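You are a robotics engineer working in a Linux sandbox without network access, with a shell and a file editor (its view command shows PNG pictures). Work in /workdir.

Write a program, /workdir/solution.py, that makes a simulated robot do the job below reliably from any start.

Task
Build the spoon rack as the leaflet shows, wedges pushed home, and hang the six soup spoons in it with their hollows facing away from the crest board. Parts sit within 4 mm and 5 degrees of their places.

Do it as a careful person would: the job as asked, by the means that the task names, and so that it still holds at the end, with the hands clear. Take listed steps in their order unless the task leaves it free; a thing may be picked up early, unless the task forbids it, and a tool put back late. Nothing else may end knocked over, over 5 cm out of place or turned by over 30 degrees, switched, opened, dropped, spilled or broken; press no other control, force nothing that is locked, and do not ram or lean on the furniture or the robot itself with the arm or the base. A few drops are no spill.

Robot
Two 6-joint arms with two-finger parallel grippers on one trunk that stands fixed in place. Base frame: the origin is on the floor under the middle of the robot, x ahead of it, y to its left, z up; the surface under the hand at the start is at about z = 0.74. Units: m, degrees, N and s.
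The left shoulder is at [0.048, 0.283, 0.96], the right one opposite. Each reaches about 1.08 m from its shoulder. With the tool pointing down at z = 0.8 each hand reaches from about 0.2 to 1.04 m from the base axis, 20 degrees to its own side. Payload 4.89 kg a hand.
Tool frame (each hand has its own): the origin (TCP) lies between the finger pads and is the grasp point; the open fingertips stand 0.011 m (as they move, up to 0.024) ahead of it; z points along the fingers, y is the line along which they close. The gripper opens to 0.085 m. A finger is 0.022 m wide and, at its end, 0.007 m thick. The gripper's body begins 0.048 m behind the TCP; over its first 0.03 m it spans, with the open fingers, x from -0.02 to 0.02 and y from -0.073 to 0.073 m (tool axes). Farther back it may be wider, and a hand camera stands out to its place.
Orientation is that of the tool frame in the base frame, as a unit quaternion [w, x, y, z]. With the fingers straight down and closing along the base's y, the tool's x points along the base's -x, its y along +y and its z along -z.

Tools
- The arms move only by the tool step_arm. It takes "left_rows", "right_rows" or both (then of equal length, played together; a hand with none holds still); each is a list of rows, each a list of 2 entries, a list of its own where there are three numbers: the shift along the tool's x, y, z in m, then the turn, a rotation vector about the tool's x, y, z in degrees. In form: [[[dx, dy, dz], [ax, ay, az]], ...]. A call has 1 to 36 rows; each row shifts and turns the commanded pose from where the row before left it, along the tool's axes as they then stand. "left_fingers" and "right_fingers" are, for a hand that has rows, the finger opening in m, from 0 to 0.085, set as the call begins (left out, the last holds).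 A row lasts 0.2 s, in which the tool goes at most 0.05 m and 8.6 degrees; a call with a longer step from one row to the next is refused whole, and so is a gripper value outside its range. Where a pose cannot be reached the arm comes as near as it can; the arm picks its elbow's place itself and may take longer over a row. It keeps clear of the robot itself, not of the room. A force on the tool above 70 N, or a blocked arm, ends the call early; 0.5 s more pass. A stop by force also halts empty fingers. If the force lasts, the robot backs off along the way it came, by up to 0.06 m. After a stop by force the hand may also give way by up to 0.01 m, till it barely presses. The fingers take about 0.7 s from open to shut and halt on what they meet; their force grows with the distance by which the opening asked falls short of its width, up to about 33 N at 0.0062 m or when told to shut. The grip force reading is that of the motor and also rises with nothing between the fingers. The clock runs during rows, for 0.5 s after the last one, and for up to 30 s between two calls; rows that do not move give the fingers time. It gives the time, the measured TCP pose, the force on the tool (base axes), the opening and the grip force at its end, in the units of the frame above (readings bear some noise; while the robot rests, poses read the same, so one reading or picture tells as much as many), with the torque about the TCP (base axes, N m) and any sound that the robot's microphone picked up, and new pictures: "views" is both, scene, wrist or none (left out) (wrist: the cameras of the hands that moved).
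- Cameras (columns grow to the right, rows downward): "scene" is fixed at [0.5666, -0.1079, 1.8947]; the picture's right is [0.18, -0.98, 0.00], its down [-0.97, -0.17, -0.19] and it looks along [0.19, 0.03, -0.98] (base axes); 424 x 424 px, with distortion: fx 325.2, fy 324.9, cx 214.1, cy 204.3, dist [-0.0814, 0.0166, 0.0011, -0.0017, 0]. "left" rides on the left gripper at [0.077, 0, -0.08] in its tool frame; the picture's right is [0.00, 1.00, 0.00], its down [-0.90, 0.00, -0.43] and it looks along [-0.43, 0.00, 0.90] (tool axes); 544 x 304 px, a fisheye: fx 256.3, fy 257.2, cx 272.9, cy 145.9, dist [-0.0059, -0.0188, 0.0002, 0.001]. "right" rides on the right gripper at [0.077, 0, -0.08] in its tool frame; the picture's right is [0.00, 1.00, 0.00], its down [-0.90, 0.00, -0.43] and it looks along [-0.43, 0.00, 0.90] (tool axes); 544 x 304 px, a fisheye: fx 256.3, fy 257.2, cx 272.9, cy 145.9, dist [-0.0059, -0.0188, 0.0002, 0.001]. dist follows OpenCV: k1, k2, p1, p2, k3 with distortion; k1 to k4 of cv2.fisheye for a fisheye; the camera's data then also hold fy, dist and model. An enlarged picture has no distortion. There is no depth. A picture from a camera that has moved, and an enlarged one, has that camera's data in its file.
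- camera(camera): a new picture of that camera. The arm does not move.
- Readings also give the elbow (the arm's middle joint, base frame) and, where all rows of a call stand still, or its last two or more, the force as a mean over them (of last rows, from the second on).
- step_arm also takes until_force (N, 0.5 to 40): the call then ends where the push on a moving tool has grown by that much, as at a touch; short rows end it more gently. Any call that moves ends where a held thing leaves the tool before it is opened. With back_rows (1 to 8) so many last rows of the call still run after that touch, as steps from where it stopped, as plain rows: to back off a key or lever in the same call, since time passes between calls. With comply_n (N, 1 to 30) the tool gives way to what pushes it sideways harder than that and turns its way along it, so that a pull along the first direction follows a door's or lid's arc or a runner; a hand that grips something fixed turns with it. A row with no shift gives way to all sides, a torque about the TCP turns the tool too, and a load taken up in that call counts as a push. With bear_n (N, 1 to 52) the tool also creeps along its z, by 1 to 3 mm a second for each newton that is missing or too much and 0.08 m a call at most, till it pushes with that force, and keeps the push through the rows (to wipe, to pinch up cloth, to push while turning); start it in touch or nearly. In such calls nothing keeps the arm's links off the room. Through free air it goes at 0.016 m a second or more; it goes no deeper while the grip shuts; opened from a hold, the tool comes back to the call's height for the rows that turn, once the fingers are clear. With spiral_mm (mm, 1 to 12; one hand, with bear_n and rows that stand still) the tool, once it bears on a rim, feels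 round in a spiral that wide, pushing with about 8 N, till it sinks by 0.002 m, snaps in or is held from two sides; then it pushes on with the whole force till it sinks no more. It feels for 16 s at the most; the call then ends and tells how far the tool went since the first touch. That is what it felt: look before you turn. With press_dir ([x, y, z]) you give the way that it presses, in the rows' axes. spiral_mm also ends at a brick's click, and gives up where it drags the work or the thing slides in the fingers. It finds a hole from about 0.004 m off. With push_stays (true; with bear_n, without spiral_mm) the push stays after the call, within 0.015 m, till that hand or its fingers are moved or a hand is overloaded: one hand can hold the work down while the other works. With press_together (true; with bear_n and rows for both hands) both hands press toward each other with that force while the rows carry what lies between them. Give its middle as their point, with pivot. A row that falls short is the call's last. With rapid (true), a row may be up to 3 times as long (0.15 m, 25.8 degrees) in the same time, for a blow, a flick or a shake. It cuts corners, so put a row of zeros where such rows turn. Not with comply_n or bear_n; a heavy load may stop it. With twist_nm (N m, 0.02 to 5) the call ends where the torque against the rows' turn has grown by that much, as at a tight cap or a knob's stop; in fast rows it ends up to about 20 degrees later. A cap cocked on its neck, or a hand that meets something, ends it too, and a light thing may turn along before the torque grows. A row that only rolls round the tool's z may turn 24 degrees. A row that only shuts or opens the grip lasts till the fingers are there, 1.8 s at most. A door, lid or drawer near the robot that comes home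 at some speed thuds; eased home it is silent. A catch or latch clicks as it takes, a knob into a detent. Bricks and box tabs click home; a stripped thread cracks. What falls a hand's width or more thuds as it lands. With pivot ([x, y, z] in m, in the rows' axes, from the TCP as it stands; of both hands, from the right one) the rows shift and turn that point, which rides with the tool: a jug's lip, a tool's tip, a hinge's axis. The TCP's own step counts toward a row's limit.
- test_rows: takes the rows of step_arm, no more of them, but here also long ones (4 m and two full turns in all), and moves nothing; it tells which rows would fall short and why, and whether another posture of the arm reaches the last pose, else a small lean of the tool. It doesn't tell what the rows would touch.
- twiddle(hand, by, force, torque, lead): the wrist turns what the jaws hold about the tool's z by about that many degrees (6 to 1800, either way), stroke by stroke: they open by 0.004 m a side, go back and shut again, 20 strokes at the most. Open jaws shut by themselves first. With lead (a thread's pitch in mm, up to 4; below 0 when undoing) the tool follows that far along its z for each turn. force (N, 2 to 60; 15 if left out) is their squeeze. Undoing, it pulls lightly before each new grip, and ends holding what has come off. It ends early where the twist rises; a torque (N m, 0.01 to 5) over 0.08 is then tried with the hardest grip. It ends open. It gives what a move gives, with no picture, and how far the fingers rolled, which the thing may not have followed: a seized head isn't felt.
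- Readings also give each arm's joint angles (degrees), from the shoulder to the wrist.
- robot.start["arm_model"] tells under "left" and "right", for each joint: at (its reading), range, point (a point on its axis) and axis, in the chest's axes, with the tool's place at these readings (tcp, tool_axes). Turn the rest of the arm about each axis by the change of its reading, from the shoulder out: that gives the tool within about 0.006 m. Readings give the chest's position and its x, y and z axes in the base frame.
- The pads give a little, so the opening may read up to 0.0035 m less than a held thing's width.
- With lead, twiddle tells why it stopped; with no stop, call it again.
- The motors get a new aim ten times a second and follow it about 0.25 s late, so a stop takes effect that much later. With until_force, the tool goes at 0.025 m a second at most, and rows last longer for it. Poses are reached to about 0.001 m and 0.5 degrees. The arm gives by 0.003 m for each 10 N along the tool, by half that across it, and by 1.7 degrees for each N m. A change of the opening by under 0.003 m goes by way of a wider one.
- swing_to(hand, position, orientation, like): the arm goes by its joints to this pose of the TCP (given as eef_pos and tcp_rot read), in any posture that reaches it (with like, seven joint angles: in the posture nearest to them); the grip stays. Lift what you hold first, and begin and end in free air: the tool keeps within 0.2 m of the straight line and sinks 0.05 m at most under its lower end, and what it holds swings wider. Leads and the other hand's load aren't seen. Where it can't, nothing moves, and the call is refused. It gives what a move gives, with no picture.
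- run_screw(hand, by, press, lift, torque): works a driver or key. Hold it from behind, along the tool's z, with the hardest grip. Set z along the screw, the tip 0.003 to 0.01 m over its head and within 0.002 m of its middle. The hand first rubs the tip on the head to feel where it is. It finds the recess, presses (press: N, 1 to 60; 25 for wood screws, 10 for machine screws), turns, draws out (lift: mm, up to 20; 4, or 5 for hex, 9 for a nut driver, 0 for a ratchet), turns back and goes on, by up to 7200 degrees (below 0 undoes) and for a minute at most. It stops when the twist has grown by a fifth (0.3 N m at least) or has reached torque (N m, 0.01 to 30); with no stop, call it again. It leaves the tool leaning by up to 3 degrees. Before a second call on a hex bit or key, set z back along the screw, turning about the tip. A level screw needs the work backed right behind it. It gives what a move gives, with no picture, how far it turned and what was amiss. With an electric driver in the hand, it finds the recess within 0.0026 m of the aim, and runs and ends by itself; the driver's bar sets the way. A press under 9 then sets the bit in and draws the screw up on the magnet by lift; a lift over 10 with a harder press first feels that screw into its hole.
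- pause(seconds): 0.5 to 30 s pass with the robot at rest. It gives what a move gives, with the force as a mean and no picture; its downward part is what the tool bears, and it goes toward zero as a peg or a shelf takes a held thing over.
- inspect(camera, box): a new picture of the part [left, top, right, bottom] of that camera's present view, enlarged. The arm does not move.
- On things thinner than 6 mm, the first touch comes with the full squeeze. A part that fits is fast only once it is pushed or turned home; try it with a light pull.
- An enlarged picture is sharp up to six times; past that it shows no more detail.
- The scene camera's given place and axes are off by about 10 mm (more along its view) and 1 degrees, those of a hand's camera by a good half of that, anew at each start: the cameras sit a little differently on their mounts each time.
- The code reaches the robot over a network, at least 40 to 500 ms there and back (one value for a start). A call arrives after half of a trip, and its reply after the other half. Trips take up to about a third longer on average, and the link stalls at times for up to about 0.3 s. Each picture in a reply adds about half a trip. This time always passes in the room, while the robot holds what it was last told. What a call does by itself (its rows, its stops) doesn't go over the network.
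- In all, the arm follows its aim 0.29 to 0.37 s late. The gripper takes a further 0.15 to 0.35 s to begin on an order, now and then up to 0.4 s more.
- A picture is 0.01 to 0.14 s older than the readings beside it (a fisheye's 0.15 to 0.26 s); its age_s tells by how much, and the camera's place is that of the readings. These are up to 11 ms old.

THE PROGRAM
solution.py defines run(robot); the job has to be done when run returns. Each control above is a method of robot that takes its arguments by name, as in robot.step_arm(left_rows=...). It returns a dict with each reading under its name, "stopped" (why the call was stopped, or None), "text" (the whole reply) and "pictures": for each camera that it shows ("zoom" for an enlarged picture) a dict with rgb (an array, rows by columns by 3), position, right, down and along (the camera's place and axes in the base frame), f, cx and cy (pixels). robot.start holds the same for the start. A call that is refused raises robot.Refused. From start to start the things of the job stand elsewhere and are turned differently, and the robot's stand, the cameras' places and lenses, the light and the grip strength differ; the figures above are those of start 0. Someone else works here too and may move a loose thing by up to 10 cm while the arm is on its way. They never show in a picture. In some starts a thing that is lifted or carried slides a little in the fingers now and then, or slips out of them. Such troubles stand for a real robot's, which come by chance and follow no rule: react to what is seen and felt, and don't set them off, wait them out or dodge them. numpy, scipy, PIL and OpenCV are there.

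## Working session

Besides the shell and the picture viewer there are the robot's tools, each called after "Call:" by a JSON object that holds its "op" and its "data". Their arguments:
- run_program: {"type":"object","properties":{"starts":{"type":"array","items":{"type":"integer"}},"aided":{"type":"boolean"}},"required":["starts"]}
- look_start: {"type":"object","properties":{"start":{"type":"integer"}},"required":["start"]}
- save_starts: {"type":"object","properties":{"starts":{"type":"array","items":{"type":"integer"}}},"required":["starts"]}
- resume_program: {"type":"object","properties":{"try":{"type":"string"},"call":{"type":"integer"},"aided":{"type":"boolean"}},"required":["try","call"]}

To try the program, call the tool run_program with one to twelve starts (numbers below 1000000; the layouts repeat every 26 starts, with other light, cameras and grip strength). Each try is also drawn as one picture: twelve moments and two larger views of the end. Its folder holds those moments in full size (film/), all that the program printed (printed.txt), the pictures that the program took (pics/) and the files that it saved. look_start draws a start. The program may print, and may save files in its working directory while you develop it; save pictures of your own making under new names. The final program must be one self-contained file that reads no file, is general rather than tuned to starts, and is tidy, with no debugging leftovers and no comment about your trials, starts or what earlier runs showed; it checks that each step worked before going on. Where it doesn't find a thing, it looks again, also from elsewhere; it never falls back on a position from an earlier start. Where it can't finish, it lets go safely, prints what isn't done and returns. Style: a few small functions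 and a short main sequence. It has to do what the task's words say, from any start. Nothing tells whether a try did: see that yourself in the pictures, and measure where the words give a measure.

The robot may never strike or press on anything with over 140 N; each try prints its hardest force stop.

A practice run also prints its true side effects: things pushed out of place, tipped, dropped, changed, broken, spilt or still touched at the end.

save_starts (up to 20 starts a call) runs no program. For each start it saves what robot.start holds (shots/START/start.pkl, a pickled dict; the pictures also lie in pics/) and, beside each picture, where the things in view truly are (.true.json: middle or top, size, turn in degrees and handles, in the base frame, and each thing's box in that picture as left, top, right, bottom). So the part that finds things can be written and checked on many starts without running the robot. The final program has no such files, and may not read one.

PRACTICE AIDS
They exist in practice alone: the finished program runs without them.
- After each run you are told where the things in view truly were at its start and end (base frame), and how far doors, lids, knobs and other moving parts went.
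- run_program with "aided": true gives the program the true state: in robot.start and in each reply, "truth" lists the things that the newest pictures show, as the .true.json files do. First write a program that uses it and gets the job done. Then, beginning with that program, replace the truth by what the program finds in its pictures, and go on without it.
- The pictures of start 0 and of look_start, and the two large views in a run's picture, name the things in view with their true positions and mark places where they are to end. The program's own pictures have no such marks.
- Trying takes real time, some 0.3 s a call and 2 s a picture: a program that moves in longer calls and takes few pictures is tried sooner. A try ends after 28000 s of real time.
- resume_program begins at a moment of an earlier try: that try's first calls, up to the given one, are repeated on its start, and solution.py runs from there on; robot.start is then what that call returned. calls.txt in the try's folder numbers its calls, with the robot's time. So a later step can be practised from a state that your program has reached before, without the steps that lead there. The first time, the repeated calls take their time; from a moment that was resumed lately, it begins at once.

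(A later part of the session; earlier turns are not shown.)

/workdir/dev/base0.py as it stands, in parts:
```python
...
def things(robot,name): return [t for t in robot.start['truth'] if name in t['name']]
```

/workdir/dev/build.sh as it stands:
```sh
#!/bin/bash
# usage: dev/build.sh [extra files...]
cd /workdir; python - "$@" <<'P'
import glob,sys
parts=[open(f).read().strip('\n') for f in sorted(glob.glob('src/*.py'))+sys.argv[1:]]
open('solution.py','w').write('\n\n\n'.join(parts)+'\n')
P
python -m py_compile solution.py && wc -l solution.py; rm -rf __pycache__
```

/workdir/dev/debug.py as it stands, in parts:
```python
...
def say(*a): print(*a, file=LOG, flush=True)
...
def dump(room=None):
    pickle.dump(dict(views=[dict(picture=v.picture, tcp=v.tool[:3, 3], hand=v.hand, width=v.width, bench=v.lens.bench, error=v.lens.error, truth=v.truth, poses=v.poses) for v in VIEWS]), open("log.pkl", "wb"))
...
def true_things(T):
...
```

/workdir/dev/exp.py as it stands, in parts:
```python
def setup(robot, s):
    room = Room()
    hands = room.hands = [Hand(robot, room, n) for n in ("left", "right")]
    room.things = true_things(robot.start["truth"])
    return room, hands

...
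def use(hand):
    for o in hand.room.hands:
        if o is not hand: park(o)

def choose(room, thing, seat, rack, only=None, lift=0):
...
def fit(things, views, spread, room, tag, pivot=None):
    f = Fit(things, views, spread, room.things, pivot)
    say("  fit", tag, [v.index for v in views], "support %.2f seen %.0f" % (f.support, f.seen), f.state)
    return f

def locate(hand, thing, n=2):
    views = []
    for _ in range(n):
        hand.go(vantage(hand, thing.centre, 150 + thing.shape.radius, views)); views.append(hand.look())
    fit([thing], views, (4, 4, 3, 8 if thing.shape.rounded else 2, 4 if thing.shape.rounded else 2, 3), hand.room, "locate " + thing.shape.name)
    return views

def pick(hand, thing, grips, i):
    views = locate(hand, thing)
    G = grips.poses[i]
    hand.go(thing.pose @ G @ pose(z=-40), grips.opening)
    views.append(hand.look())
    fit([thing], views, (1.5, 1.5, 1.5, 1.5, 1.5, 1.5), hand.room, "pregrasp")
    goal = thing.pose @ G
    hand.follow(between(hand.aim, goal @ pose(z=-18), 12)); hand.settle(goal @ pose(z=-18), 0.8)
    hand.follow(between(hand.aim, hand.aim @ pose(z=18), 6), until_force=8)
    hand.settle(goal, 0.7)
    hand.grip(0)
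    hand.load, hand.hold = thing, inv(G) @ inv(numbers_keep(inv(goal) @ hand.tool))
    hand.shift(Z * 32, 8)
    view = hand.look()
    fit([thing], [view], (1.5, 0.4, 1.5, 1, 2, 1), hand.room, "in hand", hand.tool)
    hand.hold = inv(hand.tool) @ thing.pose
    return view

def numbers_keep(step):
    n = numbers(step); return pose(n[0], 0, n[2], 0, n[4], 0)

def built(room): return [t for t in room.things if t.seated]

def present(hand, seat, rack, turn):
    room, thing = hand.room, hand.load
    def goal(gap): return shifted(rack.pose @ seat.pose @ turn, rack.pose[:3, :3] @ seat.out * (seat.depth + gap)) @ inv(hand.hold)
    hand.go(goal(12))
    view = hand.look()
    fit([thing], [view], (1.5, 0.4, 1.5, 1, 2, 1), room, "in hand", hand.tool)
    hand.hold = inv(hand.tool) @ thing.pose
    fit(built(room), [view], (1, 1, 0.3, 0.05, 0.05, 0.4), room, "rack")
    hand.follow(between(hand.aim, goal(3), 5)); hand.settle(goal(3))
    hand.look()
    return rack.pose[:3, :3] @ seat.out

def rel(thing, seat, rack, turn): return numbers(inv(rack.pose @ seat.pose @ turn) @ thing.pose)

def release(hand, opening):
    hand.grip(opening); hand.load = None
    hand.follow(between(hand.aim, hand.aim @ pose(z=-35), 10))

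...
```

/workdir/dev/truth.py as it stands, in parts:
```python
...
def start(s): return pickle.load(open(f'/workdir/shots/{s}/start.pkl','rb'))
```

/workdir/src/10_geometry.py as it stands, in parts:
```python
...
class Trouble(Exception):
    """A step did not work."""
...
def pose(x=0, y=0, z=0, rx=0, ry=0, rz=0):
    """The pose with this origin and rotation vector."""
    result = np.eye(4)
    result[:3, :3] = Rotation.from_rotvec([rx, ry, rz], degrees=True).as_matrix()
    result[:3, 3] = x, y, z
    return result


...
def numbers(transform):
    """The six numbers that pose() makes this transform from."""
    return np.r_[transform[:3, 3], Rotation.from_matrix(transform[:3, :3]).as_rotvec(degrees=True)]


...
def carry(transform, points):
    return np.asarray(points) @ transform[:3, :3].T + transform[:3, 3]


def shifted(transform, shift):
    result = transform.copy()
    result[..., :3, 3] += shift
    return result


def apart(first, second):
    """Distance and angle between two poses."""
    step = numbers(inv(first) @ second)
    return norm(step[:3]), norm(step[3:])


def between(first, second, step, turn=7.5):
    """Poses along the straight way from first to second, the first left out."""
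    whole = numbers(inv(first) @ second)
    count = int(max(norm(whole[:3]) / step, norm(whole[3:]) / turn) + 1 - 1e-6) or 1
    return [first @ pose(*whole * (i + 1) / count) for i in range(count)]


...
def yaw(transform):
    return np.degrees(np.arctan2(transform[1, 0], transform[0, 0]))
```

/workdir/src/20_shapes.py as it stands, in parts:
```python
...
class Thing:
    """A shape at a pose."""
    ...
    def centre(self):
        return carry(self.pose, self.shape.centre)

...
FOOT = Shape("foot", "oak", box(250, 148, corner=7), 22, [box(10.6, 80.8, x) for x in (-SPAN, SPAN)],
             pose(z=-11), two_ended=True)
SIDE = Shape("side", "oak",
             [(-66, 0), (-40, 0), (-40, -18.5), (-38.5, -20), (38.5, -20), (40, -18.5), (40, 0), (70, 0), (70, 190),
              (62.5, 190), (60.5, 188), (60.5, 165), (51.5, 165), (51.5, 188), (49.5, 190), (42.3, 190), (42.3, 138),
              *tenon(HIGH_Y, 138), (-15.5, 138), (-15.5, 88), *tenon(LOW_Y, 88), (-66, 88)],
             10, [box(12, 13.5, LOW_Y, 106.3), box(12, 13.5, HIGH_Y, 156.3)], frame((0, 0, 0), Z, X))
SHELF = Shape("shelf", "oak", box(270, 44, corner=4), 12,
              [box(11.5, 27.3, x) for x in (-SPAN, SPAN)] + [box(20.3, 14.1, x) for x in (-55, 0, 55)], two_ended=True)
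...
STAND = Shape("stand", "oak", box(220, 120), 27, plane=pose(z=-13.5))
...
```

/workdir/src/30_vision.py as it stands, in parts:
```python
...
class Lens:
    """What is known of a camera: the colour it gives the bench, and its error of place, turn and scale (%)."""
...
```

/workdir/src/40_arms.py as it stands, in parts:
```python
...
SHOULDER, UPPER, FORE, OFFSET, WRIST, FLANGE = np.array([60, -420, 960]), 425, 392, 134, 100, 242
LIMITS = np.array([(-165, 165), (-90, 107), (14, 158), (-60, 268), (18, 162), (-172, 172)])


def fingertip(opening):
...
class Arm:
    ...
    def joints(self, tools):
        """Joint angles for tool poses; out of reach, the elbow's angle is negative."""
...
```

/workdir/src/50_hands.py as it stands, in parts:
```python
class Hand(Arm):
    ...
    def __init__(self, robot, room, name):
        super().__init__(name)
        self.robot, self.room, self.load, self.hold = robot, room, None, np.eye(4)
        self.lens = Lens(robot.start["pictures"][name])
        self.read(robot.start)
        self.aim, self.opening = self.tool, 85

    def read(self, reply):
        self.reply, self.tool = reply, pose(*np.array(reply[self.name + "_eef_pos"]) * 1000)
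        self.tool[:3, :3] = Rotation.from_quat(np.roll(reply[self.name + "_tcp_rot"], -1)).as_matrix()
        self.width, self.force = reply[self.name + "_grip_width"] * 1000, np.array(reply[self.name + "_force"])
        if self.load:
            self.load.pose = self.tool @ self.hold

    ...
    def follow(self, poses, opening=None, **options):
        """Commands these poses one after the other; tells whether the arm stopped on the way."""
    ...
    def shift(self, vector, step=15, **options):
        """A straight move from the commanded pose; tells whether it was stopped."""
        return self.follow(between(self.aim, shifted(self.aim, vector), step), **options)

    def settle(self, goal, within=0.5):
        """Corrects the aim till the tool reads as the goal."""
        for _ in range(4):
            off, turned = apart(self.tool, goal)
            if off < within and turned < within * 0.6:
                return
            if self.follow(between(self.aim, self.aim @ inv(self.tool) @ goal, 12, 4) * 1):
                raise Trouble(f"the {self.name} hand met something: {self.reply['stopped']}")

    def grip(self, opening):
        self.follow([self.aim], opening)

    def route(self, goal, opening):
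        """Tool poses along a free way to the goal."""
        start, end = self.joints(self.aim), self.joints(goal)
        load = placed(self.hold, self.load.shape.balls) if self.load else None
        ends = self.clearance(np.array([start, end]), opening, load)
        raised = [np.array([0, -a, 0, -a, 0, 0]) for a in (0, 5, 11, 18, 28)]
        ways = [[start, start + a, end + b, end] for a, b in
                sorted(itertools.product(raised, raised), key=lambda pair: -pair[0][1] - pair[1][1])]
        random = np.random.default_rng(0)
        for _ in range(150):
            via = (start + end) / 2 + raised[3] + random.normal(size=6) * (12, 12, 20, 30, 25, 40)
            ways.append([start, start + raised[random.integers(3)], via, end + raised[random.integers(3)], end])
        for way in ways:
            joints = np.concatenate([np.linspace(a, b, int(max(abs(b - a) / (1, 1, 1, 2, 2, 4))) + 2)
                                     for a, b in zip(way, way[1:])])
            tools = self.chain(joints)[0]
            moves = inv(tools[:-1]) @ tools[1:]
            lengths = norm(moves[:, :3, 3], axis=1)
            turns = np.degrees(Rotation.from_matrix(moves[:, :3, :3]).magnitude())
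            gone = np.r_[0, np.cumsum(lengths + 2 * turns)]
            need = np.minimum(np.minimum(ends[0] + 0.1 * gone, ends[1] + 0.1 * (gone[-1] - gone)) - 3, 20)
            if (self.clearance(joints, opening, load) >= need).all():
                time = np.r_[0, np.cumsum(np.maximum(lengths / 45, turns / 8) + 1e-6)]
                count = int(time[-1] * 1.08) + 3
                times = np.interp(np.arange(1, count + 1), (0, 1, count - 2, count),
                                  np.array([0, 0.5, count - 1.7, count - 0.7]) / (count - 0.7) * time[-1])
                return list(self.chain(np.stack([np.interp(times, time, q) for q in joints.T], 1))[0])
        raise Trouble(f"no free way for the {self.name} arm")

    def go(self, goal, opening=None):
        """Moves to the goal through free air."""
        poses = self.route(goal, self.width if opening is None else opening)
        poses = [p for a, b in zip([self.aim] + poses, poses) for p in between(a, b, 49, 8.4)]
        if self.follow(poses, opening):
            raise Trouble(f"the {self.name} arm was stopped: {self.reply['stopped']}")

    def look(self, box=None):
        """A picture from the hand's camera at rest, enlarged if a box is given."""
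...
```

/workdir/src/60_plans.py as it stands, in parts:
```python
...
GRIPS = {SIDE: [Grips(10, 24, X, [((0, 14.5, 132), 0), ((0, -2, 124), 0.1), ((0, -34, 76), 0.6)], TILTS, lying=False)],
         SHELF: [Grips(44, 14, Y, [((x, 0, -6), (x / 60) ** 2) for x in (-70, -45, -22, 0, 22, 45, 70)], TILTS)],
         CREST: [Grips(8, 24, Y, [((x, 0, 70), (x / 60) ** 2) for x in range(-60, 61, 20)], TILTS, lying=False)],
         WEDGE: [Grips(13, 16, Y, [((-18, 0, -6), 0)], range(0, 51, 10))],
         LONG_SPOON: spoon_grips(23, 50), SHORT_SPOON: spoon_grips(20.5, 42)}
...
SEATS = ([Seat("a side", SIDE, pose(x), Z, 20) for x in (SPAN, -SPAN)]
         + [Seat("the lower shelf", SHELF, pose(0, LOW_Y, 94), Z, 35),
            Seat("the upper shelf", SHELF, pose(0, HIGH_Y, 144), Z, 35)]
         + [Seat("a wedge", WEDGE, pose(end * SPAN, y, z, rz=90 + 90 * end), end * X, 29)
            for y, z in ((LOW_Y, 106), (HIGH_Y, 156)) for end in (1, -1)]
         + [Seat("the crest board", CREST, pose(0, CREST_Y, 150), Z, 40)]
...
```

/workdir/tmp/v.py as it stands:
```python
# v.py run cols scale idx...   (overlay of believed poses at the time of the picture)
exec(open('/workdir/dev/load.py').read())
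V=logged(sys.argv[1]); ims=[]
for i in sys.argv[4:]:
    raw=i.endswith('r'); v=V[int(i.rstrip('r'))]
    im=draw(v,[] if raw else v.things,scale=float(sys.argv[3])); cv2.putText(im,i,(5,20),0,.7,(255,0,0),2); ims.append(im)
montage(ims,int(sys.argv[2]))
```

View /workdir/tmp/a.png

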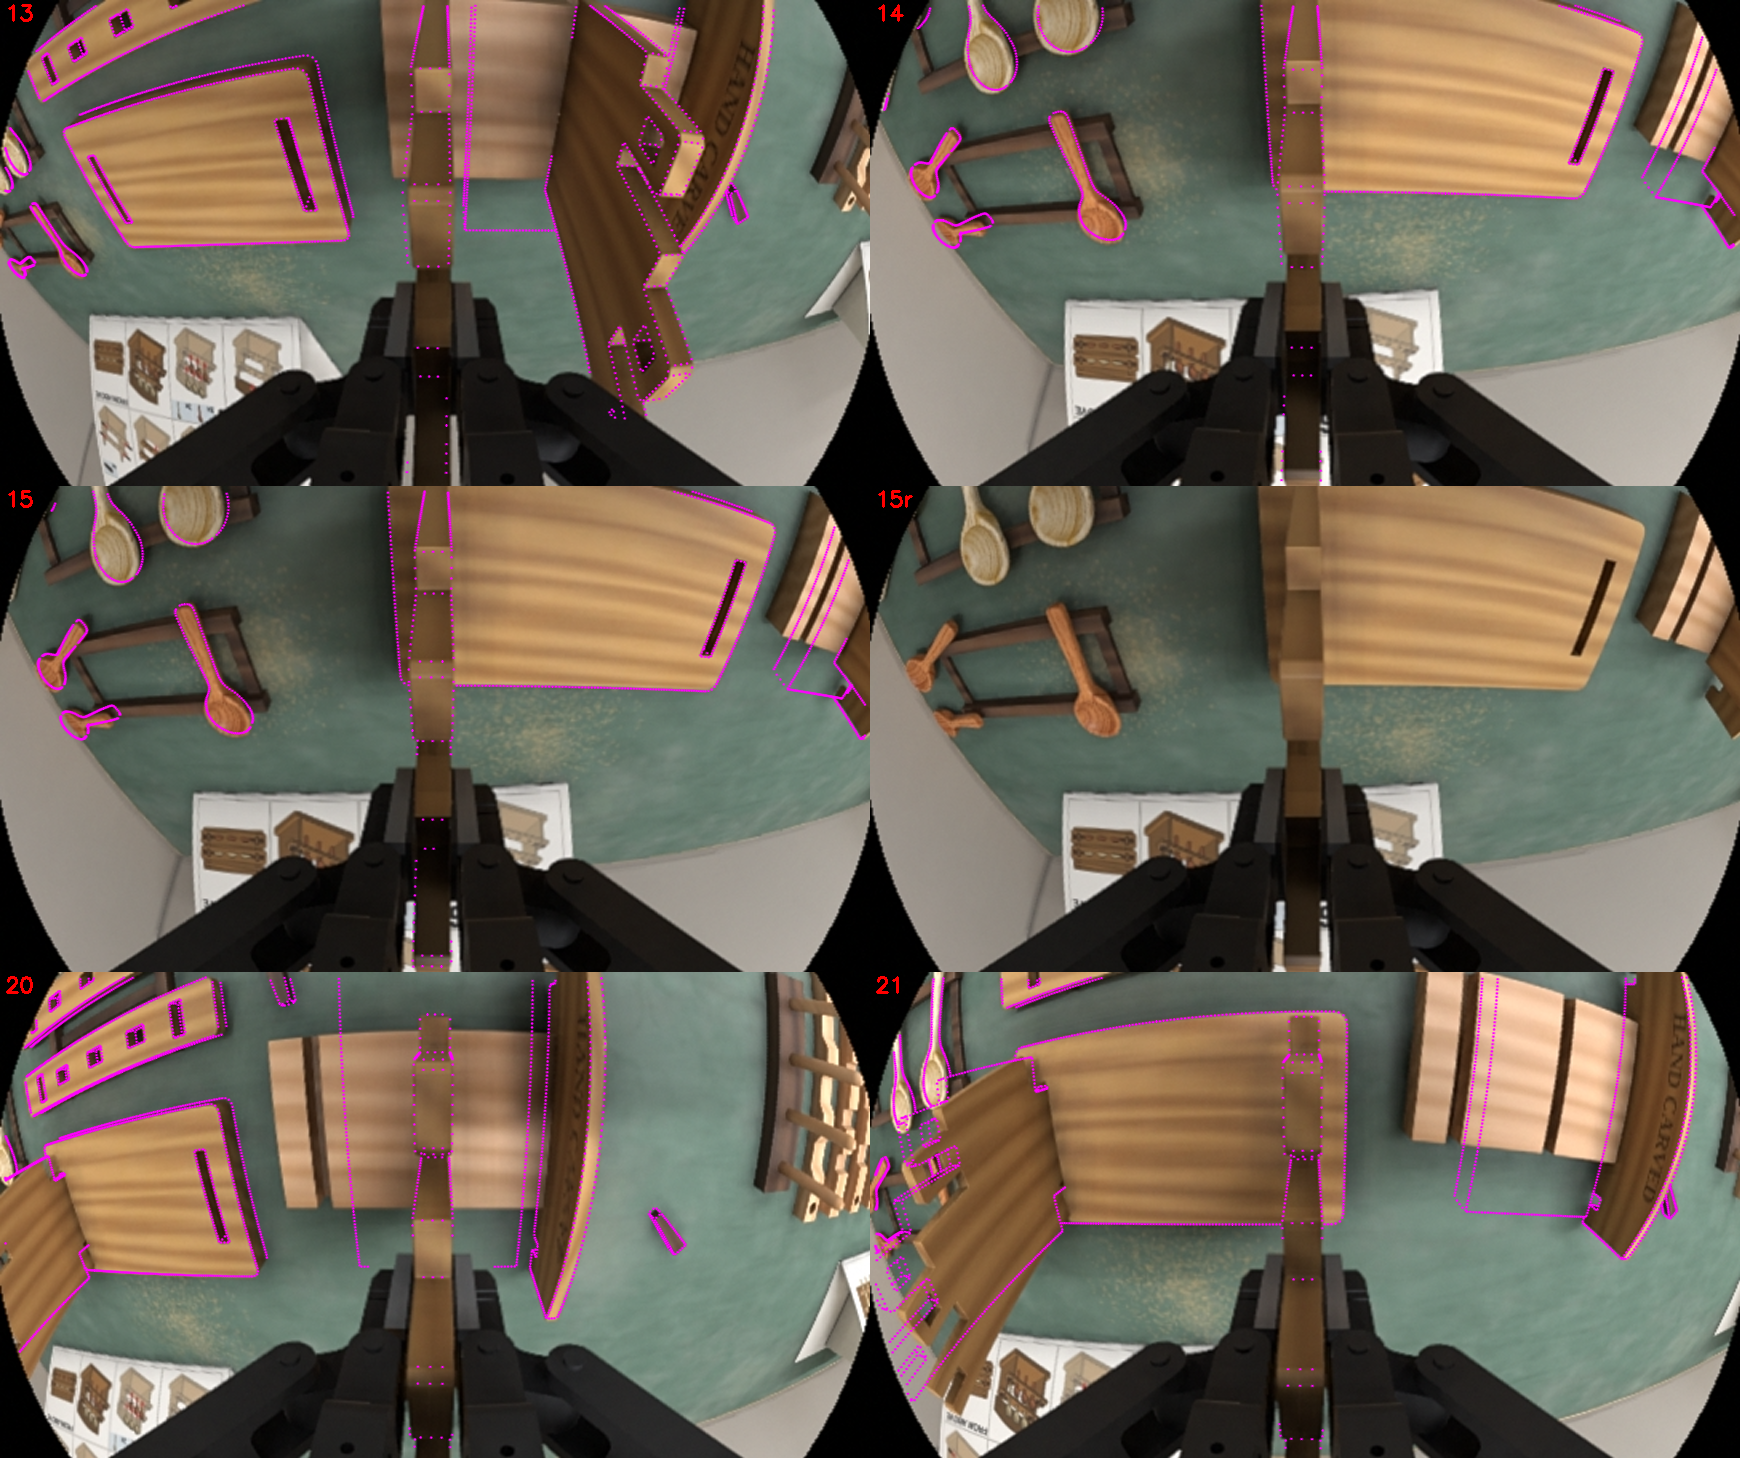

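```bash
cd /workdir && head -5 runs/009_start4/calls.txt | cut -c1-200; tail -2 runs/009_start4/calls.txt | cut -c1-200
python - <<'E'
s=open('/workdir/src/50_hands.py').read()
s=s.replace('''    def settle(self, goal, within=0.5):
        """Corrects the aim till the tool reads as the goal."""
        for _ in range(4):
            off, turned = apart(self.tool, goal)
            if off < within and turned < within * 0.6:
                return
            if self.follow(between(self.aim, self.aim @ inv(self.tool) @ goal, 12, 4) * 1):
                raise Trouble(f"the {self.name} hand met something: {self.reply['stopped']}")
''','''    def settle(self, goal, within=0.8):
        """Moves straight to a near goal, and corrects the aim till the tool reads as being there."""
        for share in (1, 0.7, 0.6, 0.6, 0.6, 0.6):
            error = numbers(inv(self.tool) @ goal)
            if norm(error[:3]) < within and norm(error[3:]) < within / 2:
                return
            if self.follow(between(self.aim, self.aim @ pose(*error * share), 10, 4)):
                raise Trouble(f"the {self.name} hand met something: {self.reply['stopped']}")
''')
s=s.replace('''        raised = [np.array([0, -a, 0, -a, 0, 0]) for a in (0, 5, 11, 18, 28)]
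        ways = [[start, start + a, end + b, end] for a, b in
                sorted(itertools.product(raised, raised), key=lambda pair: -pair[0][1] - pair[1][1])]
        random = np.random.default_rng(0)
        for _ in range(150):
            via = (start + end) / 2 + raised[3] + random.normal(size=6) * (12, 12, 20, 30, 25, 40)
            ways.append([start, start + raised[random.integers(3)], via, end + raised[random.integers(3)], end])
        for way in ways:
''','''        leave, arrive = ([q] + [q - a * RAISE for a in (5, 12, 22)] + list(self.joints(np.array(
            [tool @ pose(z=-50), shifted(tool, 50 * Z)]))) for q, tool in ((start, self.aim), (end, goal)))
        ways = [[start, a, b, end] for a in leave for b in arrive]
        ways += [[start, a, a - 14 * RAISE, b - 14 * RAISE, b, end] for a in leave[3:] for b in arrive[3:]]
        ways.sort(key=lambda way: norm(np.diff(way, axis=0), axis=1).sum())
        random = np.random.default_rng(0)
        for a, b in random.integers(len(leave), size=(200, 2)):
            via = (start + end) / 2 - 18 * RAISE + random.normal(size=6) * (12, 12, 20, 30, 25, 40)
            ways.append([start, leave[a], via, arrive[b], end])
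        for way in ways:
''')
s=s.replace('''            need = np.minimum(np.minimum(ends[0] + 0.1 * gone, ends[1] + 0.1 * (gone[-1] - gone)) - 3, 20)
''','''            need = np.minimum(*(gap - 2 + 0.15 * np.maximum(far - 40, 0) for gap, far in zip(ends, (gone, gone[-1] - gone))))
            need = np.minimum(need, 18)
''')
s=s.replace('''            raise Trouble(f"the {self.name} arm was stopped: {self.reply['stopped']}")
''','''            raise Trouble(f"the {self.name} arm was stopped: {self.reply['stopped']}")
        self.aim = self.aim @ pose(*numbers(inv(self.aim) @ self.tool) / 2)
''')
s=s.replace('''        self.lens = Lens(robot.start["pictures"][name])
''','''        self.lens = Lens(robot.start["pictures"][name])
''')
open('/workdir/src/50_hands.py','w').write(s)
s=open('/workdir/src/40_arms.py').read()
s=s.replace('''(18, 162), (-172, 172)])
''','''(18, 162), (-172, 172)])
RAISE = np.array([0, 1, 0, 1, 0, 0])
''')
open('/workdir/src/40_arms.py','w').write(s)
E
cat >> dev/debug.py <<'E'
import base64, io
RESUME = None
class Counting:
    def __init__(self, robot): self.robot, self.count, self.start, self.Refused = robot, 0, robot.start, robot.Refused
    def __getattr__(self, name):
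        def call(**kw):
            self.count += 1
            return getattr(self.robot, name)(**kw)
        return call
_SHAPES = {k: v for k, v in list(globals().items()) if isinstance(v, (Shape, Seat))}
def _named():
    out = {k: v for k, v in globals().items() if isinstance(v, Shape)}
    for sh, gs in GRIPS.items():
        for i, g in enumerate(gs): out["G%s%d" % (sh.name, i)] = g
    return out
class _P(pickle.Pickler):
    def persistent_id(self, o):
        if isinstance(o, Counting): return "robot"
        if isinstance(o, type) and o.__name__ in globals() and globals()[o.__name__] is o and o.__module__ not in ("builtins",) and not o.__module__.startswith(("numpy", "scipy")): return "class:" + o.__name__
        if isinstance(o, (Shape, Grips)):
            for k, v in _named().items():
                if v is o: return k
def checkpoint(robot, state, tag):
    with open("state_%d.pkl" % robot.count, "wb") as f: _P(f).dump((robot.count, state))
    say("CHECKPOINT", robot.count, tag)
def restore(robot):
    class U(pickle.Unpickler):
        def persistent_load(self, k): return robot if k == "robot" else globals()[k[6:]] if k.startswith("class:") else _named()[k]
    robot.count, state = U(open(RESUME, "rb")).load()
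    return state
E
python - <<'E'
s=open('/workdir/dev/exp.py').read()
a=s.index("def pick("); 
s=s[:a]+'''
def pick(hand, thing, grips, i):
    views = locate(hand, thing)
    G = grips.poses[i]
    hand.go(thing.pose @ G @ pose(z=-40), grips.opening)
    views.append(hand.look())
    fit([thing], views, (1.5, 1.5, 1.5, 1.5, 1.5, 1.5), hand.room, "pregrasp")
    goal = thing.pose @ G
    hand.settle(goal @ pose(z=-16), 1.2)
    hand.follow(between(hand.aim, hand.aim @ pose(z=13), 6), until_force=8)
    hand.settle(goal, 1.0)
    hand.grip(0)
    hand.look()
    hand.load, hand.hold = thing, inv(G @ numbers_keep(inv(goal) @ hand.tool))
    hand.shift(Z * 32, 8)
    inhand(hand)

def inhand(hand, use=False):
    view = hand.look(); thing = hand.load
    fit([thing], [view], (1.5, 0.4, 1.5, 1, 2, 1), hand.room, "in hand", hand.tool)
    if use: hand.hold = inv(hand.tool) @ thing.pose
    thing.pose = hand.tool @ hand.hold
    return view

def numbers_keep(step):
    n = numbers(step); return pose(n[0], 0, n[2], 0, n[4], 0)

def built(room): return [t for t in room.things if t.seated]

def present(hand, seat, rack, turn, use=False, up=0):
    room, thing = hand.room, hand.load
    def goal(gap): return shifted(rack.pose @ seat.pose @ turn, rack.pose[:3, :3] @ seat.out * (seat.depth + gap) + Z * up) @ inv(hand.hold)
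    hand.go(shifted(goal(12), Z * up * 2))
    view = inhand(hand, use)
    fit(built(room), [view], (1, 1, 0.01, 0.01, 0.01, 0.4), room, "rack")
    hand.settle(goal(3))
    hand.look()
    return rack.pose[:3, :3] @ seat.out

def rel(thing, seat, rack, turn): return numbers(inv(rack.pose) @ thing.pose @ inv(seat.pose @ turn) @ pose(*seat.pose[:3, 3])) - np.r_[seat.pose[:3, 3], 0, 0, 0]

def release(hand, opening):
    hand.grip(opening); hand.load = None
    hand.follow(between(hand.aim, hand.aim @ pose(z=-35), 10))

def report(hand, thing, rack):
    for t in true_things(hand.reply.get("truth") or []):
        if t.shape is thing.shape and norm(t.centre - thing.centre) < 40:
            say("  TRUE", t.shape.name, "centre in rack", carry(inv(rack.pose), t.centre), "yaw", yaw(t.pose) - yaw(rack.pose), "tilt", t.tilt, "| believed", carry(inv(rack.pose), thing.centre))
        if t.shape is FOOT: say("  TRUE foot", t.centre, yaw(t.pose), "| believed", rack.centre, yaw(rack.pose))

def spiral(hand, out, width=5, force=15):
    hand.follow([hand.aim], bear_n=force, spiral_mm=width, press_dir=(hand.aim[:3, :3].T @ -out).tolist())
    say("   text:", hand.reply["text"][-400:].replace("\\n", " | "))
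    hand.aim = hand.tool
'''
open('/workdir/dev/exp.py','w').write(s)
E
cat > dev/e1.py <<'E'
def run(robot):
    robot = Counting(robot)
    room, (L, R) = setup(robot, 4)
    room.wall = np.array([0, 1, 0, 660.])
    try:
        rack = [t for t in room.things if t.shape is FOOT][0]; rack.seated = True
        sides = sorted([t for t in room.things if t.shape is SIDE], key=lambda t: t.centre[1])
        room.things.append(Thing(STAND, sides[1].pose.copy()))
        L.lens.error = np.array([2.46, 3.18, -3.81, 0.52, -0.56, -0.26, -0.43]); R.lens.error = np.array([-3.67, -0.53, -2.17, 0.48, 0.44, -0.09, -0.11])
        rack.pose = pose(837.55, -22.16, 762, rz=-92.05)
        shelves = [t for t in room.things if t.shape is SHELF]
        for seat, thing in zip(SEATS[:4], sides + shelves):
            say("==", seat.name)
            _, hand, grips, i, turn, *_ = choose(room, thing, seat, rack)
            use(hand); pick(hand, thing, grips, i)
            out = present(hand, seat, rack, turn)
            hand.shift(-out * (seat.depth + 3 + 8), 4, until_force=10)
            say("  in", rel(thing, seat, rack, turn))
            if rel(thing, seat, rack, turn)[2] > 3:
                spiral(hand, out); say("  in", rel(thing, seat, rack, turn))
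            release(hand, grips.opening); thing.seated = True
            view = hand.look()
            fit([thing], [view], (1.5, 1.5, 1.5, 1, 1, 1), room, "after"); say("  after", rel(thing, seat, rack, turn)); report(hand, thing, rack)
            thing.pose = rack.pose @ seat.pose
            checkpoint(robot, room, seat.name)
    finally:
        dump()
E
dev/build.sh dev/debug.py dev/exp.py dev/e1.py
```

```text
1 2.5 s step_arm
2 6.3 s step_arm
3 7.4 s step_arm
4 12.1 s step_arm
5 13.2 s step_arm
76 175.3 s step_arm
77 176.4 s step_arm
980 solution.py
```

Call:
{"op": "run_program", "data": {"starts": [4], "aided": true}}

```text
start 4: the program ran to its end; ended at 177 s after 94 calls; force stops 0; side effects: none; picture: runs/010_start4/film.png
truly, at the start (base frame, m): rack foot middle [0.837, -0.022, 0.751], turned -92.0 degrees; rack side middle [0.798, 0.181, 0.852], turned -95.0 degrees; rack side middle [0.805, 0.261, 0.852], turned -95.0 degrees; rack shelf middle [0.625, -0.018, 0.76], turned -89.0 degrees; wedge middle [0.685, 0.162, 0.746], turned -169.0 degrees; wedge middle [0.66, 0.403, 0.746], turned -166.0 degrees; rack shelf middle [0.7, -0.016, 0.76], turned -89.0 degrees; wedge middle [0.661, 0.25, 0.746], turned 20.0 degrees; wedge middle [0.913, 0.452, 0.746], turned 40.0 degrees; crest board middle [0.81, 0.341, 0.791], turned -5.0 degrees; short cherry soup spoon middle [0.89, -0.296, 0.76], turned 0.0 degrees; short cherry soup spoon middle [0.936, -0.5, 0.756], turned -80.0 degrees; short cherry soup spoon middle [0.848, -0.471, 0.76], turned -67.0 degrees; long ash soup spoon middle [0.702, -0.253, 0.76], turned -8.0 degrees; long ash soup spoon middle [0.713, -0.337, 0.76], turned 0.0 degrees; long ash soup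 spoon middle [0.728, -0.473, 0.75], turned 120.0 degrees
truly, at the end (base frame, m): rack foot middle [0.842, -0.024, 0.751], turned -90.0 degrees; rack side middle [0.843, -0.124, 0.847], turned -90.0 degrees; rack side middle [0.845, 0.076, 0.847], turned -90.0 degrees; rack shelf middle [0.802, -0.024, 0.856], turned -90.0 degrees; wedge middle [0.685, 0.162, 0.746], turned -169.0 degrees; wedge middle [0.66, 0.403, 0.746], turned -166.0 degrees; rack shelf middle [0.856, -0.024, 0.906], turned -90.0 degrees; wedge middle [0.661, 0.25, 0.746], turned 20.0 degrees; crest board middle [0.81, 0.341, 0.791], turned -5.0 degrees; short cherry soup spoon middle [0.89, -0.296, 0.76], turned 0.0 degrees; short cherry soup spoon middle [0.936, -0.5, 0.756], turned -80.0 degrees; short cherry soup spoon middle [0.848, -0.471, 0.76], turned -67.0 degrees; long ash soup spoon middle [0.702, -0.253, 0.76], turned -8.0 degrees; long ash soup spoon middle [0.713, -0.337, 0.76], turned 0.0 degrees; long ash soup spoon middle [0.728, -0.473, 0.75], turned 120.0 degrees; shelf rest middle [0.663, -0.017, 0.747], turned -89.0 degrees
```

```bash
cd /workdir; cut -c1-210 runs/010_start4/log.txt | grep -v option
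```

```text
== a side
  r t2 n7   at [ 471.8 -284.7 1116.1] err [ 0.31  1.3  -0.73] 0.31 F [-0.8  0.3  0.6] w85.4 g0  
  l t5 n8   at [ 780.9  175.6 1024.4] err [1.91 0.38 0.09] 0.17 F [0.3 0.1 0.8] w85.5 g0  
  l t11 n18   at [860.4 257.7 996.1] err [0.17 0.42 1.29] 0.12 F [ 0.3 -0.2 -0.1] w85.5 g0  
  fit locate side [0, 1] support 0.79 seen 571 [-0.48 -0.13  0.02  0.24  0.01 -0.1 ]
  l t19 n26 open 34.0  at [775.7 183.9 939.5] err [-0.5   0.49  0.64] 0.27 F [1.  0.6 0.1] w34.4 g0  
  fit pregrasp [0, 1, 2] support 0.81 seen 777 [-0.14  0.1   0.14  0.01  0.04 -0.06]
  l t23 n3   at [783.8 182.8 916. ] err [-0.99  0.31 -0.25] 0.33 F [-0.4  0.4  1.5] w34.4 g0  
  l t24 n3  {'until_force': 8} at [788.1 182.  903.6] err [-1.15 -0.06 -0.45] 0.33 F [ 0.4 -0.4 -0.6] w34.4 g0  
  l t25 n1   at [790.1 184.  902.3] err [-1.13  1.65  0.39] 0.22 F [0.6 0.9 0. ] w34.4 g0  
  l t26 n1   at [790.  182.5 900.5] err [-1.23  1.34 -0.82] 0.30 F [-0.4  0.  -0.6] w34.4 g0  
  l t28 n1 open 0.0  at [790.  182.6 900.7] err [-1.23  1.44 -0.62] 0.04 F [-0.3  0.  -0.4] w10.1 g31  
  l t31 n4   at [789.8 181.6 932.2] err [-1.43  0.44 -1.12] 0.11 F [-0.2 -0.8 -1.9] w10.1 g31  
  fit in hand [4] support 0.82 seen 115 [-0.74  0.32  0.93  0.12  0.59 -0.06]
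  l t36 n11   at [ 827.5 -121.7  926.7] err [-0.6   0.19 -0.87] 0.13 F [-0.3  0.3 -1.5] w10.1 g31  
  fit in hand [5] support 0.73 seen 116 [-1.14  0.25  1.19  0.31 -0.52  0.1 ]
  fit rack [5] support 0.88 seen 241 [ 0.11 -0.35  0.   -0.    0.    0.1 ]
  l t38 n1   at [ 827.8 -122.6  918.2] err [-0.39 -0.31 -0.6 ] 0.35 F [-0.8  0.2 -1.8] w10.1 g31  
  l t42 n8  {'until_force': 10} at [ 827.6 -122.3  895.8] err [-0.59 -0.01 -0.24] 0.22 F [-0.5 -0.3  0.9] w10.1 g31 stopped in row 8 (left hand): the force on the tool changed by as much as was asked; the comma
  in [ 0.07 -0.15  0.24  0.07  0.09  0.11]
  l t44 n1 open 34.0  at [ 827.6 -122.3  895.8] err [-0.59 -0.01 -0.24] 0.22 F [-0.3  0.2  0.1] w34.5 g0  
  l t46 n4   at [ 814.6 -120.8  928.5] err [-1.65  1.12 -0.44] 0.22 F [-1.   0.6 -1. ] w34.5 g0  
  fit after [7] support 0.87 seen 202 [ 0.03  0.27 -0.26 -0.1  -0.39 -0.38]
  after [ 0.67 -0.02 -0.02 -0.03 -0.3  -0.27]
  TRUE foot [837. -22. 751.] -92.0 | believed [837.19 -22.26 751.  ] -91.95374217599422
  TRUE side centre in rack [99.75  1.21 85.  ] yaw -0.04625782400577805 tilt 0 | believed [100.24   2.03  84.98]
CHECKPOINT 23 a side
== a side
  l t50 n12   at [ 787.6  220.7 1020. ] err [-3.07  0.94  0.13] 0.32 F [ 0.3  0.2 -0.1] w34.5 g0  
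  l t55 n9   at [ 830.3  333.7 1007.3] err [ 1.67 -0.74 -0.06] 0.21 F [ 1.2  0.7 -0.8] w34.5 g0  
  fit locate side [8, 9] support 0.77 seen 459 [-0.28  0.29  0.03  0.1   0.02 -0.08]
  l t60 n11 open 34.0  at [817.4 259.4 949. ] err [-0.19 -0.73 -1.06] 0.47 F [ 0.7 -0.4 -0.5] w34.5 g0  
  fit pregrasp [8, 9, 10] support 0.81 seen 651 [-0.06 -0.01  0.07 -0.06 -0.06 -0.1 ]
  l t63 n3   at [817.9 261.2 926.8] err [0.1  0.73 0.26] 0.17 F [0.  0.2 0.8] w34.5 g0  
  l t64 n3  {'until_force': 8} at [818.5 260.2 913.6] err [ 0.7  -0.24  0.06] 0.17 F [-0.3  0.2  0.3] w34.5 g0  
  l t66 n1   at [816.9 260.2 909.8] err [-0.13 -0.28 -0.25] 0.36 F [-0.7  0.  -1. ] w34.5 g0  
  l t67 n1 open 0.0  at [816.9 260.2 909.7] err [-0.13 -0.28 -0.35] 0.36 F [ 0.1 -0.2  0.4] w9.8 g31  
  l t70 n4   at [817.7 260.8 942.7] err [0.67 0.32 0.65] 0.36 F [ 0.   0.2 -1.7] w9.8 g30  
  fit in hand [12] support 0.76 seen 107 [-0.52  0.23  0.69 -0.14 -0.11 -0.13]
  l t74 n8   at [854.2  77.2 935.4] err [-0.08 -0.01 -1.19] 0.13 F [ 0.4  0.2 -1.5] w9.8 g31  
  fit in hand [13] support 0.71 seen 107 [-0.5   0.16  0.9   0.05 -0.34  0.13]
  fit rack [13] support 0.87 seen 592 [ 0.11  0.17  0.    0.    0.   -0.25]
  l t77 n1   at [855.7  76.6 928. ] err [ 0.92 -0.04  0.02] 0.55 F [ 0.1 -0.4 -1.8] w9.8 g31  
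  l t78 n1   at [854.9  77.1 928.6] err [0.7  0.16 0.9 ] 0.16 F [ 0.3 -0.4 -2.2] w9.8 g31  
  l t79 n1   at [855.   77.2 928.7] err [0.81 0.31 1.61] 0.42 F [ 0.2 -0.4 -1.5] w9.8 g31  
  l t80 n1   at [853.9  76.4 928. ] err [-0.21 -0.38  1.57] 0.18 F [-0.1 -0.1 -0.9] w9.8 g31  
  l t82 n1   at [854.8  77.7 926.7] err [0.1  0.55 0.52] 0.41 F [ 0.3  0.  -1.3] w9.8 g31  
  l t83 n1   at [854.8  76.4 927.7] err [ 0.06 -0.34  0.99] 0.19 F [-0.6  0.7 -1. ] w9.8 g30  
  l t86 n8  {'until_force': 10} at [854.7  76.6 904.8] err [-0.04 -0.14 -0.12] 0.14 F [-0.5  1.2  0.4] w9.8 g31 stopped in row 8 (left hand): the force on the tool changed by as much as was asked; the commanded
  in [ 0.1  -0.26  0.22 -0.04  0.12 -0.09]
  l t88 n1 open 34.0  at [854.7  76.6 904.8] err [-0.04 -0.14 -0.12] 0.14 F [ 0.5  0.4 -0.4] w34.5 g0  
  l t90 n4   at [854.5  79.  940.5] err [-0.01  2.29  0.58] 0.23 F [-0.2 -0.4  0.2] w34.5 g0  
  fit after [15] support 0.79 seen 188 [-0.32  0.16 -0.18 -0.01 -0.34 -0.1 ]
  after [ 0.28 -0.12  0.04 -0.05 -0.21 -0.19]
  TRUE foot [837. -22. 751.] -92.0 | believed [837.36 -22.38 751.  ] -92.20232113343164
  TRUE side centre in rack [-99.52   1.82  85.  ] yaw 0.2023211334316386 tilt 0 | believed [-100.03    1.96   85.04]
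CHECKPOINT 49 a side
== the lower shelf
  l t95 n9   at [662.2 -12.7 941.4] err [ 2.34  1.02 -0.18] 0.29 F [0.1 0.6 0.9] w34.5 g0  
  l t100 n10   at [657.9 114.1 883.3] err [-0.99 -1.05 -0.5 ] 0.15 F [ 0.   0.5 -0.2] w34.5 g0  
  fit locate shelf [16, 17] support 0.89 seen 567 [-0.28  0.52 -0.21 -0.38 -0.04  0.29]
  l t105 n13 open 58.0  at [624.7 -18.  815.7] err [-1.2  -0.33 -0.99] 0.44 F [-0.3  0.1  0.2] w58.5 g0  
  fit pregrasp [16, 17, 18] support 0.89 seen 849 [ 0.23 -0.07 -0.13 -0.05 -0.07 -0.01]
  l t108 n3   at [626.3 -18.2 792.8] err [ 0.1  -0.47 -0.26] 0.23 F [ 0.1  0.2 -0.1] w58.5 g0  
  l t109 n3  {'until_force': 8} at [625.4 -17.3 780. ] err [-0.7   0.41 -0.06] 0.23 F [ 0.   0.3 -0.4] w58.5 g0  
  l t110 n1   at [626.4 -17.4 776.5] err [ 0.12  0.93 -0.13] 0.30 F [ 0.4  0.  -0.1] w58.5 g0  
  l t111 n1   at [625.3 -17.3 776.9] err [-0.41  1.39  0.23] 0.34 F [-1.   0.7 -0.3] w58.5 g0  
  l t114 n1 open 0.0  at [625.3 -17.3 776.9] err [-0.41  1.39  0.23] 0.34 F [-0.5 -0.2  0.8] w44.0 g31  
  l t116 n4   at [626.6 -16.4 809. ] err [0.89 2.29 0.33] 0.34 F [ 0.1  0.2 -1.5] w44.0 g31  
  fit in hand [20] support 0.83 seen 208 [-0.49  0.06  0.48 -0.7  -0.43  0.06]
  l t120 n8   at [797.9 -20.3 919.3] err [ 0.49 -0.08 -0.94] 0.36 F [-0.4 -0.1 -0.9] w44.0 g31  
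  fit in hand [21] support 0.85 seen 204 [-0.33  0.17  0.21 -0.29 -0.33  0.08]
  fit rack [21] support 0.58 seen 254 [0.29 3.3  0.   0.   0.   0.77]
  l t123 n1   at [800.3 -21.3 911.8] err [-0.1  -0.15  0.1 ] 0.26 F [ 0.3  0.7 -0.8] w44.0 g30  
  l t126 n12  {'until_force': 10} at [800.  -20.6 907. ] err [-0.4   0.55  0.09] 0.42 F [ 0.1 -0.4  1.5] w44.0 g30 stopped in row 5 (left hand): the force on the tool changed by as much as was asked; the comman
  in [-0.46 -0.69 33.76  0.   -0.34 -0.19]
  l t130 n1  {'bear_n': 15, 'spiral_mm': 5, 'press_dir': [-0.0026308596716169298, 0.0035345113881229333, 0.9999902928562032]} at [799.8 -19.9 897.8] err [-0.6   1.25 -9.11] 2.93 F [0.2 0.8 1.1] w44.0 g30 stoppe
   text: t_elbow: [-0.0263, -0.4145, 1.3764] | left joints allow a turn about the tool's z of: [100.0, -240.0] | the left tool went since the first touch: [-0.0001, 0.0005, -0.0094] | chest position: [0.0, -0.0
  in [-0.43 -0.65 24.61  0.84 -2.76 -0.03]
  l t132 n1 open 58.0  at [799.8 -20.  897.8] err [ 0.  -0.1  0. ] 0.00 F [-0.3 -0.2 -0.1] w57.9 g0  
  l t133 n4   at [798.5 -18.3 932.5] err [-0.83  0.01 -0.26] 0.00 F [ 0.3 -1.1  0. ] w58.1 g0  
  fit after [23] support 0.34 seen 276 [ 0.07  3.75 -2.78 -0.26  1.23  0.38]
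  after [-0.13  3.14 21.89  0.58 -1.53  0.35]
  TRUE foot [842. -24. 751.] -89.99999999999999 | believed [840.65 -22.8  751.  ] -91.4328331802497
  TRUE shelf centre in rack [  2.17 -38.6   94.  ] yaw 1.432833180249716 tilt 0 | believed [ -0.13 -36.86 115.89]
CHECKPOINT 72 the lower shelf
== the upper shelf
  l t138 n5   at [703.8   7.2 943.3] err [-0.7   0.22 -0.16] 0.20 F [ 0.6  0.  -0.2] w57.9 g0  
  l t142 n12   at [641.3 -85.8 920.7] err [ 0.98 -0.95 -0.24] 0.34 F [-0.6  0.1  0. ] w57.9 g0  
  fit locate shelf [24, 25] support 0.86 seen 634 [ 0.04  0.58 -0.43  0.63 -0.12  0.32]
  l t148 n14 open 58.0  at [699.   26.7 817.5] err [-0.    1.15  1.06] 0.13 F [0.5 0.3 0.5] w58.3 g0  
  fit pregrasp [24, 25, 26] support 0.86 seen 930 [ 0.41  0.04  0.16  0.13  0.03 -0.04]
  l t151 n3   at [700.2  16.2 793.8] err [ 0.76 -0.2   0.14] 0.11 F [-0.5 -0.7 -0.7] w58.1 g0  
  l t153 n3  {'until_force': 8} at [700.3  10.7 780.8] err [ 0.59 -1.24 -0.64] 0.11 F [0.4 1.1 0.8] w58.1 g0  
  l t154 n1   at [699.5  11.6 780.1] err [ 0.35 -1.02  0.39] 0.23 F [-0.9  0.4  0. ] w58.1 g0  
  l t155 n1   at [699.3  11.9 778.9] err [-0.03 -0.56 -0.08] 0.34 F [-1.  -0.6 -0.2] w58.1 g0  
  l t157 n1 open 0.0  at [699.3  11.9 779. ] err [-0.03 -0.56  0.02] 0.27 F [-0.3  0.1 -0.5] w44.2 g31  
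  l t160 n4   at [698.6  11.7 810.6] err [-0.73 -0.76 -0.38] 0.27 F [ 0.7 -0.3  0.7] w44.2 g30  
  fit in hand [28] support 0.87 seen 264 [-0.22  0.25  0.54  0.31 -0.06  0.  ]
  l t165 n10   at [856.3   5.2 973.4] err [0.45 0.04 1.08] 0.18 F [-0.3  0.3 -1.3] w44.2 g31  
  fit in hand [29] support 0.84 seen 260 [0.05 0.21 2.91 0.1  1.97 0.04]
  fit rack [29] support 0.82 seen 239 [ 1.86  1.15 -0.    0.    0.    1.03]
  l t168 n1   at [856.3   4.2 962.9] err [-0.    0.77 -0.18] 0.19 F [ 0.5 -0.6  0.1] w44.2 g30  
  l t172 n12  {'until_force': 10} at [856.5   3.  927.5] err [ 0.2  -0.43 -0.12] 0.67 F [0.3 0.4 1. ] w44.2 g30 stopped in row 12 (left hand): the force on the tool changed by as much as was asked; the commande
  in [ 0.73  0.08  2.46  0.17 -0.57 -0.06]
  l t174 n1 open 58.0  at [856.5   2.9 927.6] err [ 0.2  -0.53 -0.02] 0.28 F [-0.7  0.5 -0.8] w57.9 g0  
  l t175 n4   at [856.7  15.1 959.6] err [ 0.26 -0.3  -0.91] 0.28 F [ 0.1  0.3 -0.4] w57.9 g0  
  fit after [31] support 0.86 seen 245 [-1.04  0.12 -2.8  -0.18 -0.03 -0.12]
  after [-0.36  0.24 -0.48 -0.03 -0.1  -0.11]
  TRUE foot [842. -24. 751.] -89.99999999999999 | believed [841.75 -24.68 751.  ] -90.40301277004428
  TRUE shelf centre in rack [ -0.79  14.25 144.  ] yaw 0.4030127700442989 tilt 0 | believed [ -0.36  14.74 143.52]
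CHECKPOINT 94 the upper shelf
```

```bash
cd /workdir && grep -o "stopped.\{0,400\}" runs/010_start4/log.txt | sed -n 4p; python tmp/v.py 010 2 1.6 21 22 29 31
```

```text
stopped in row 1 (left hand): it sank and bears again, or is held from two sides; the commanded pose is now th 
```

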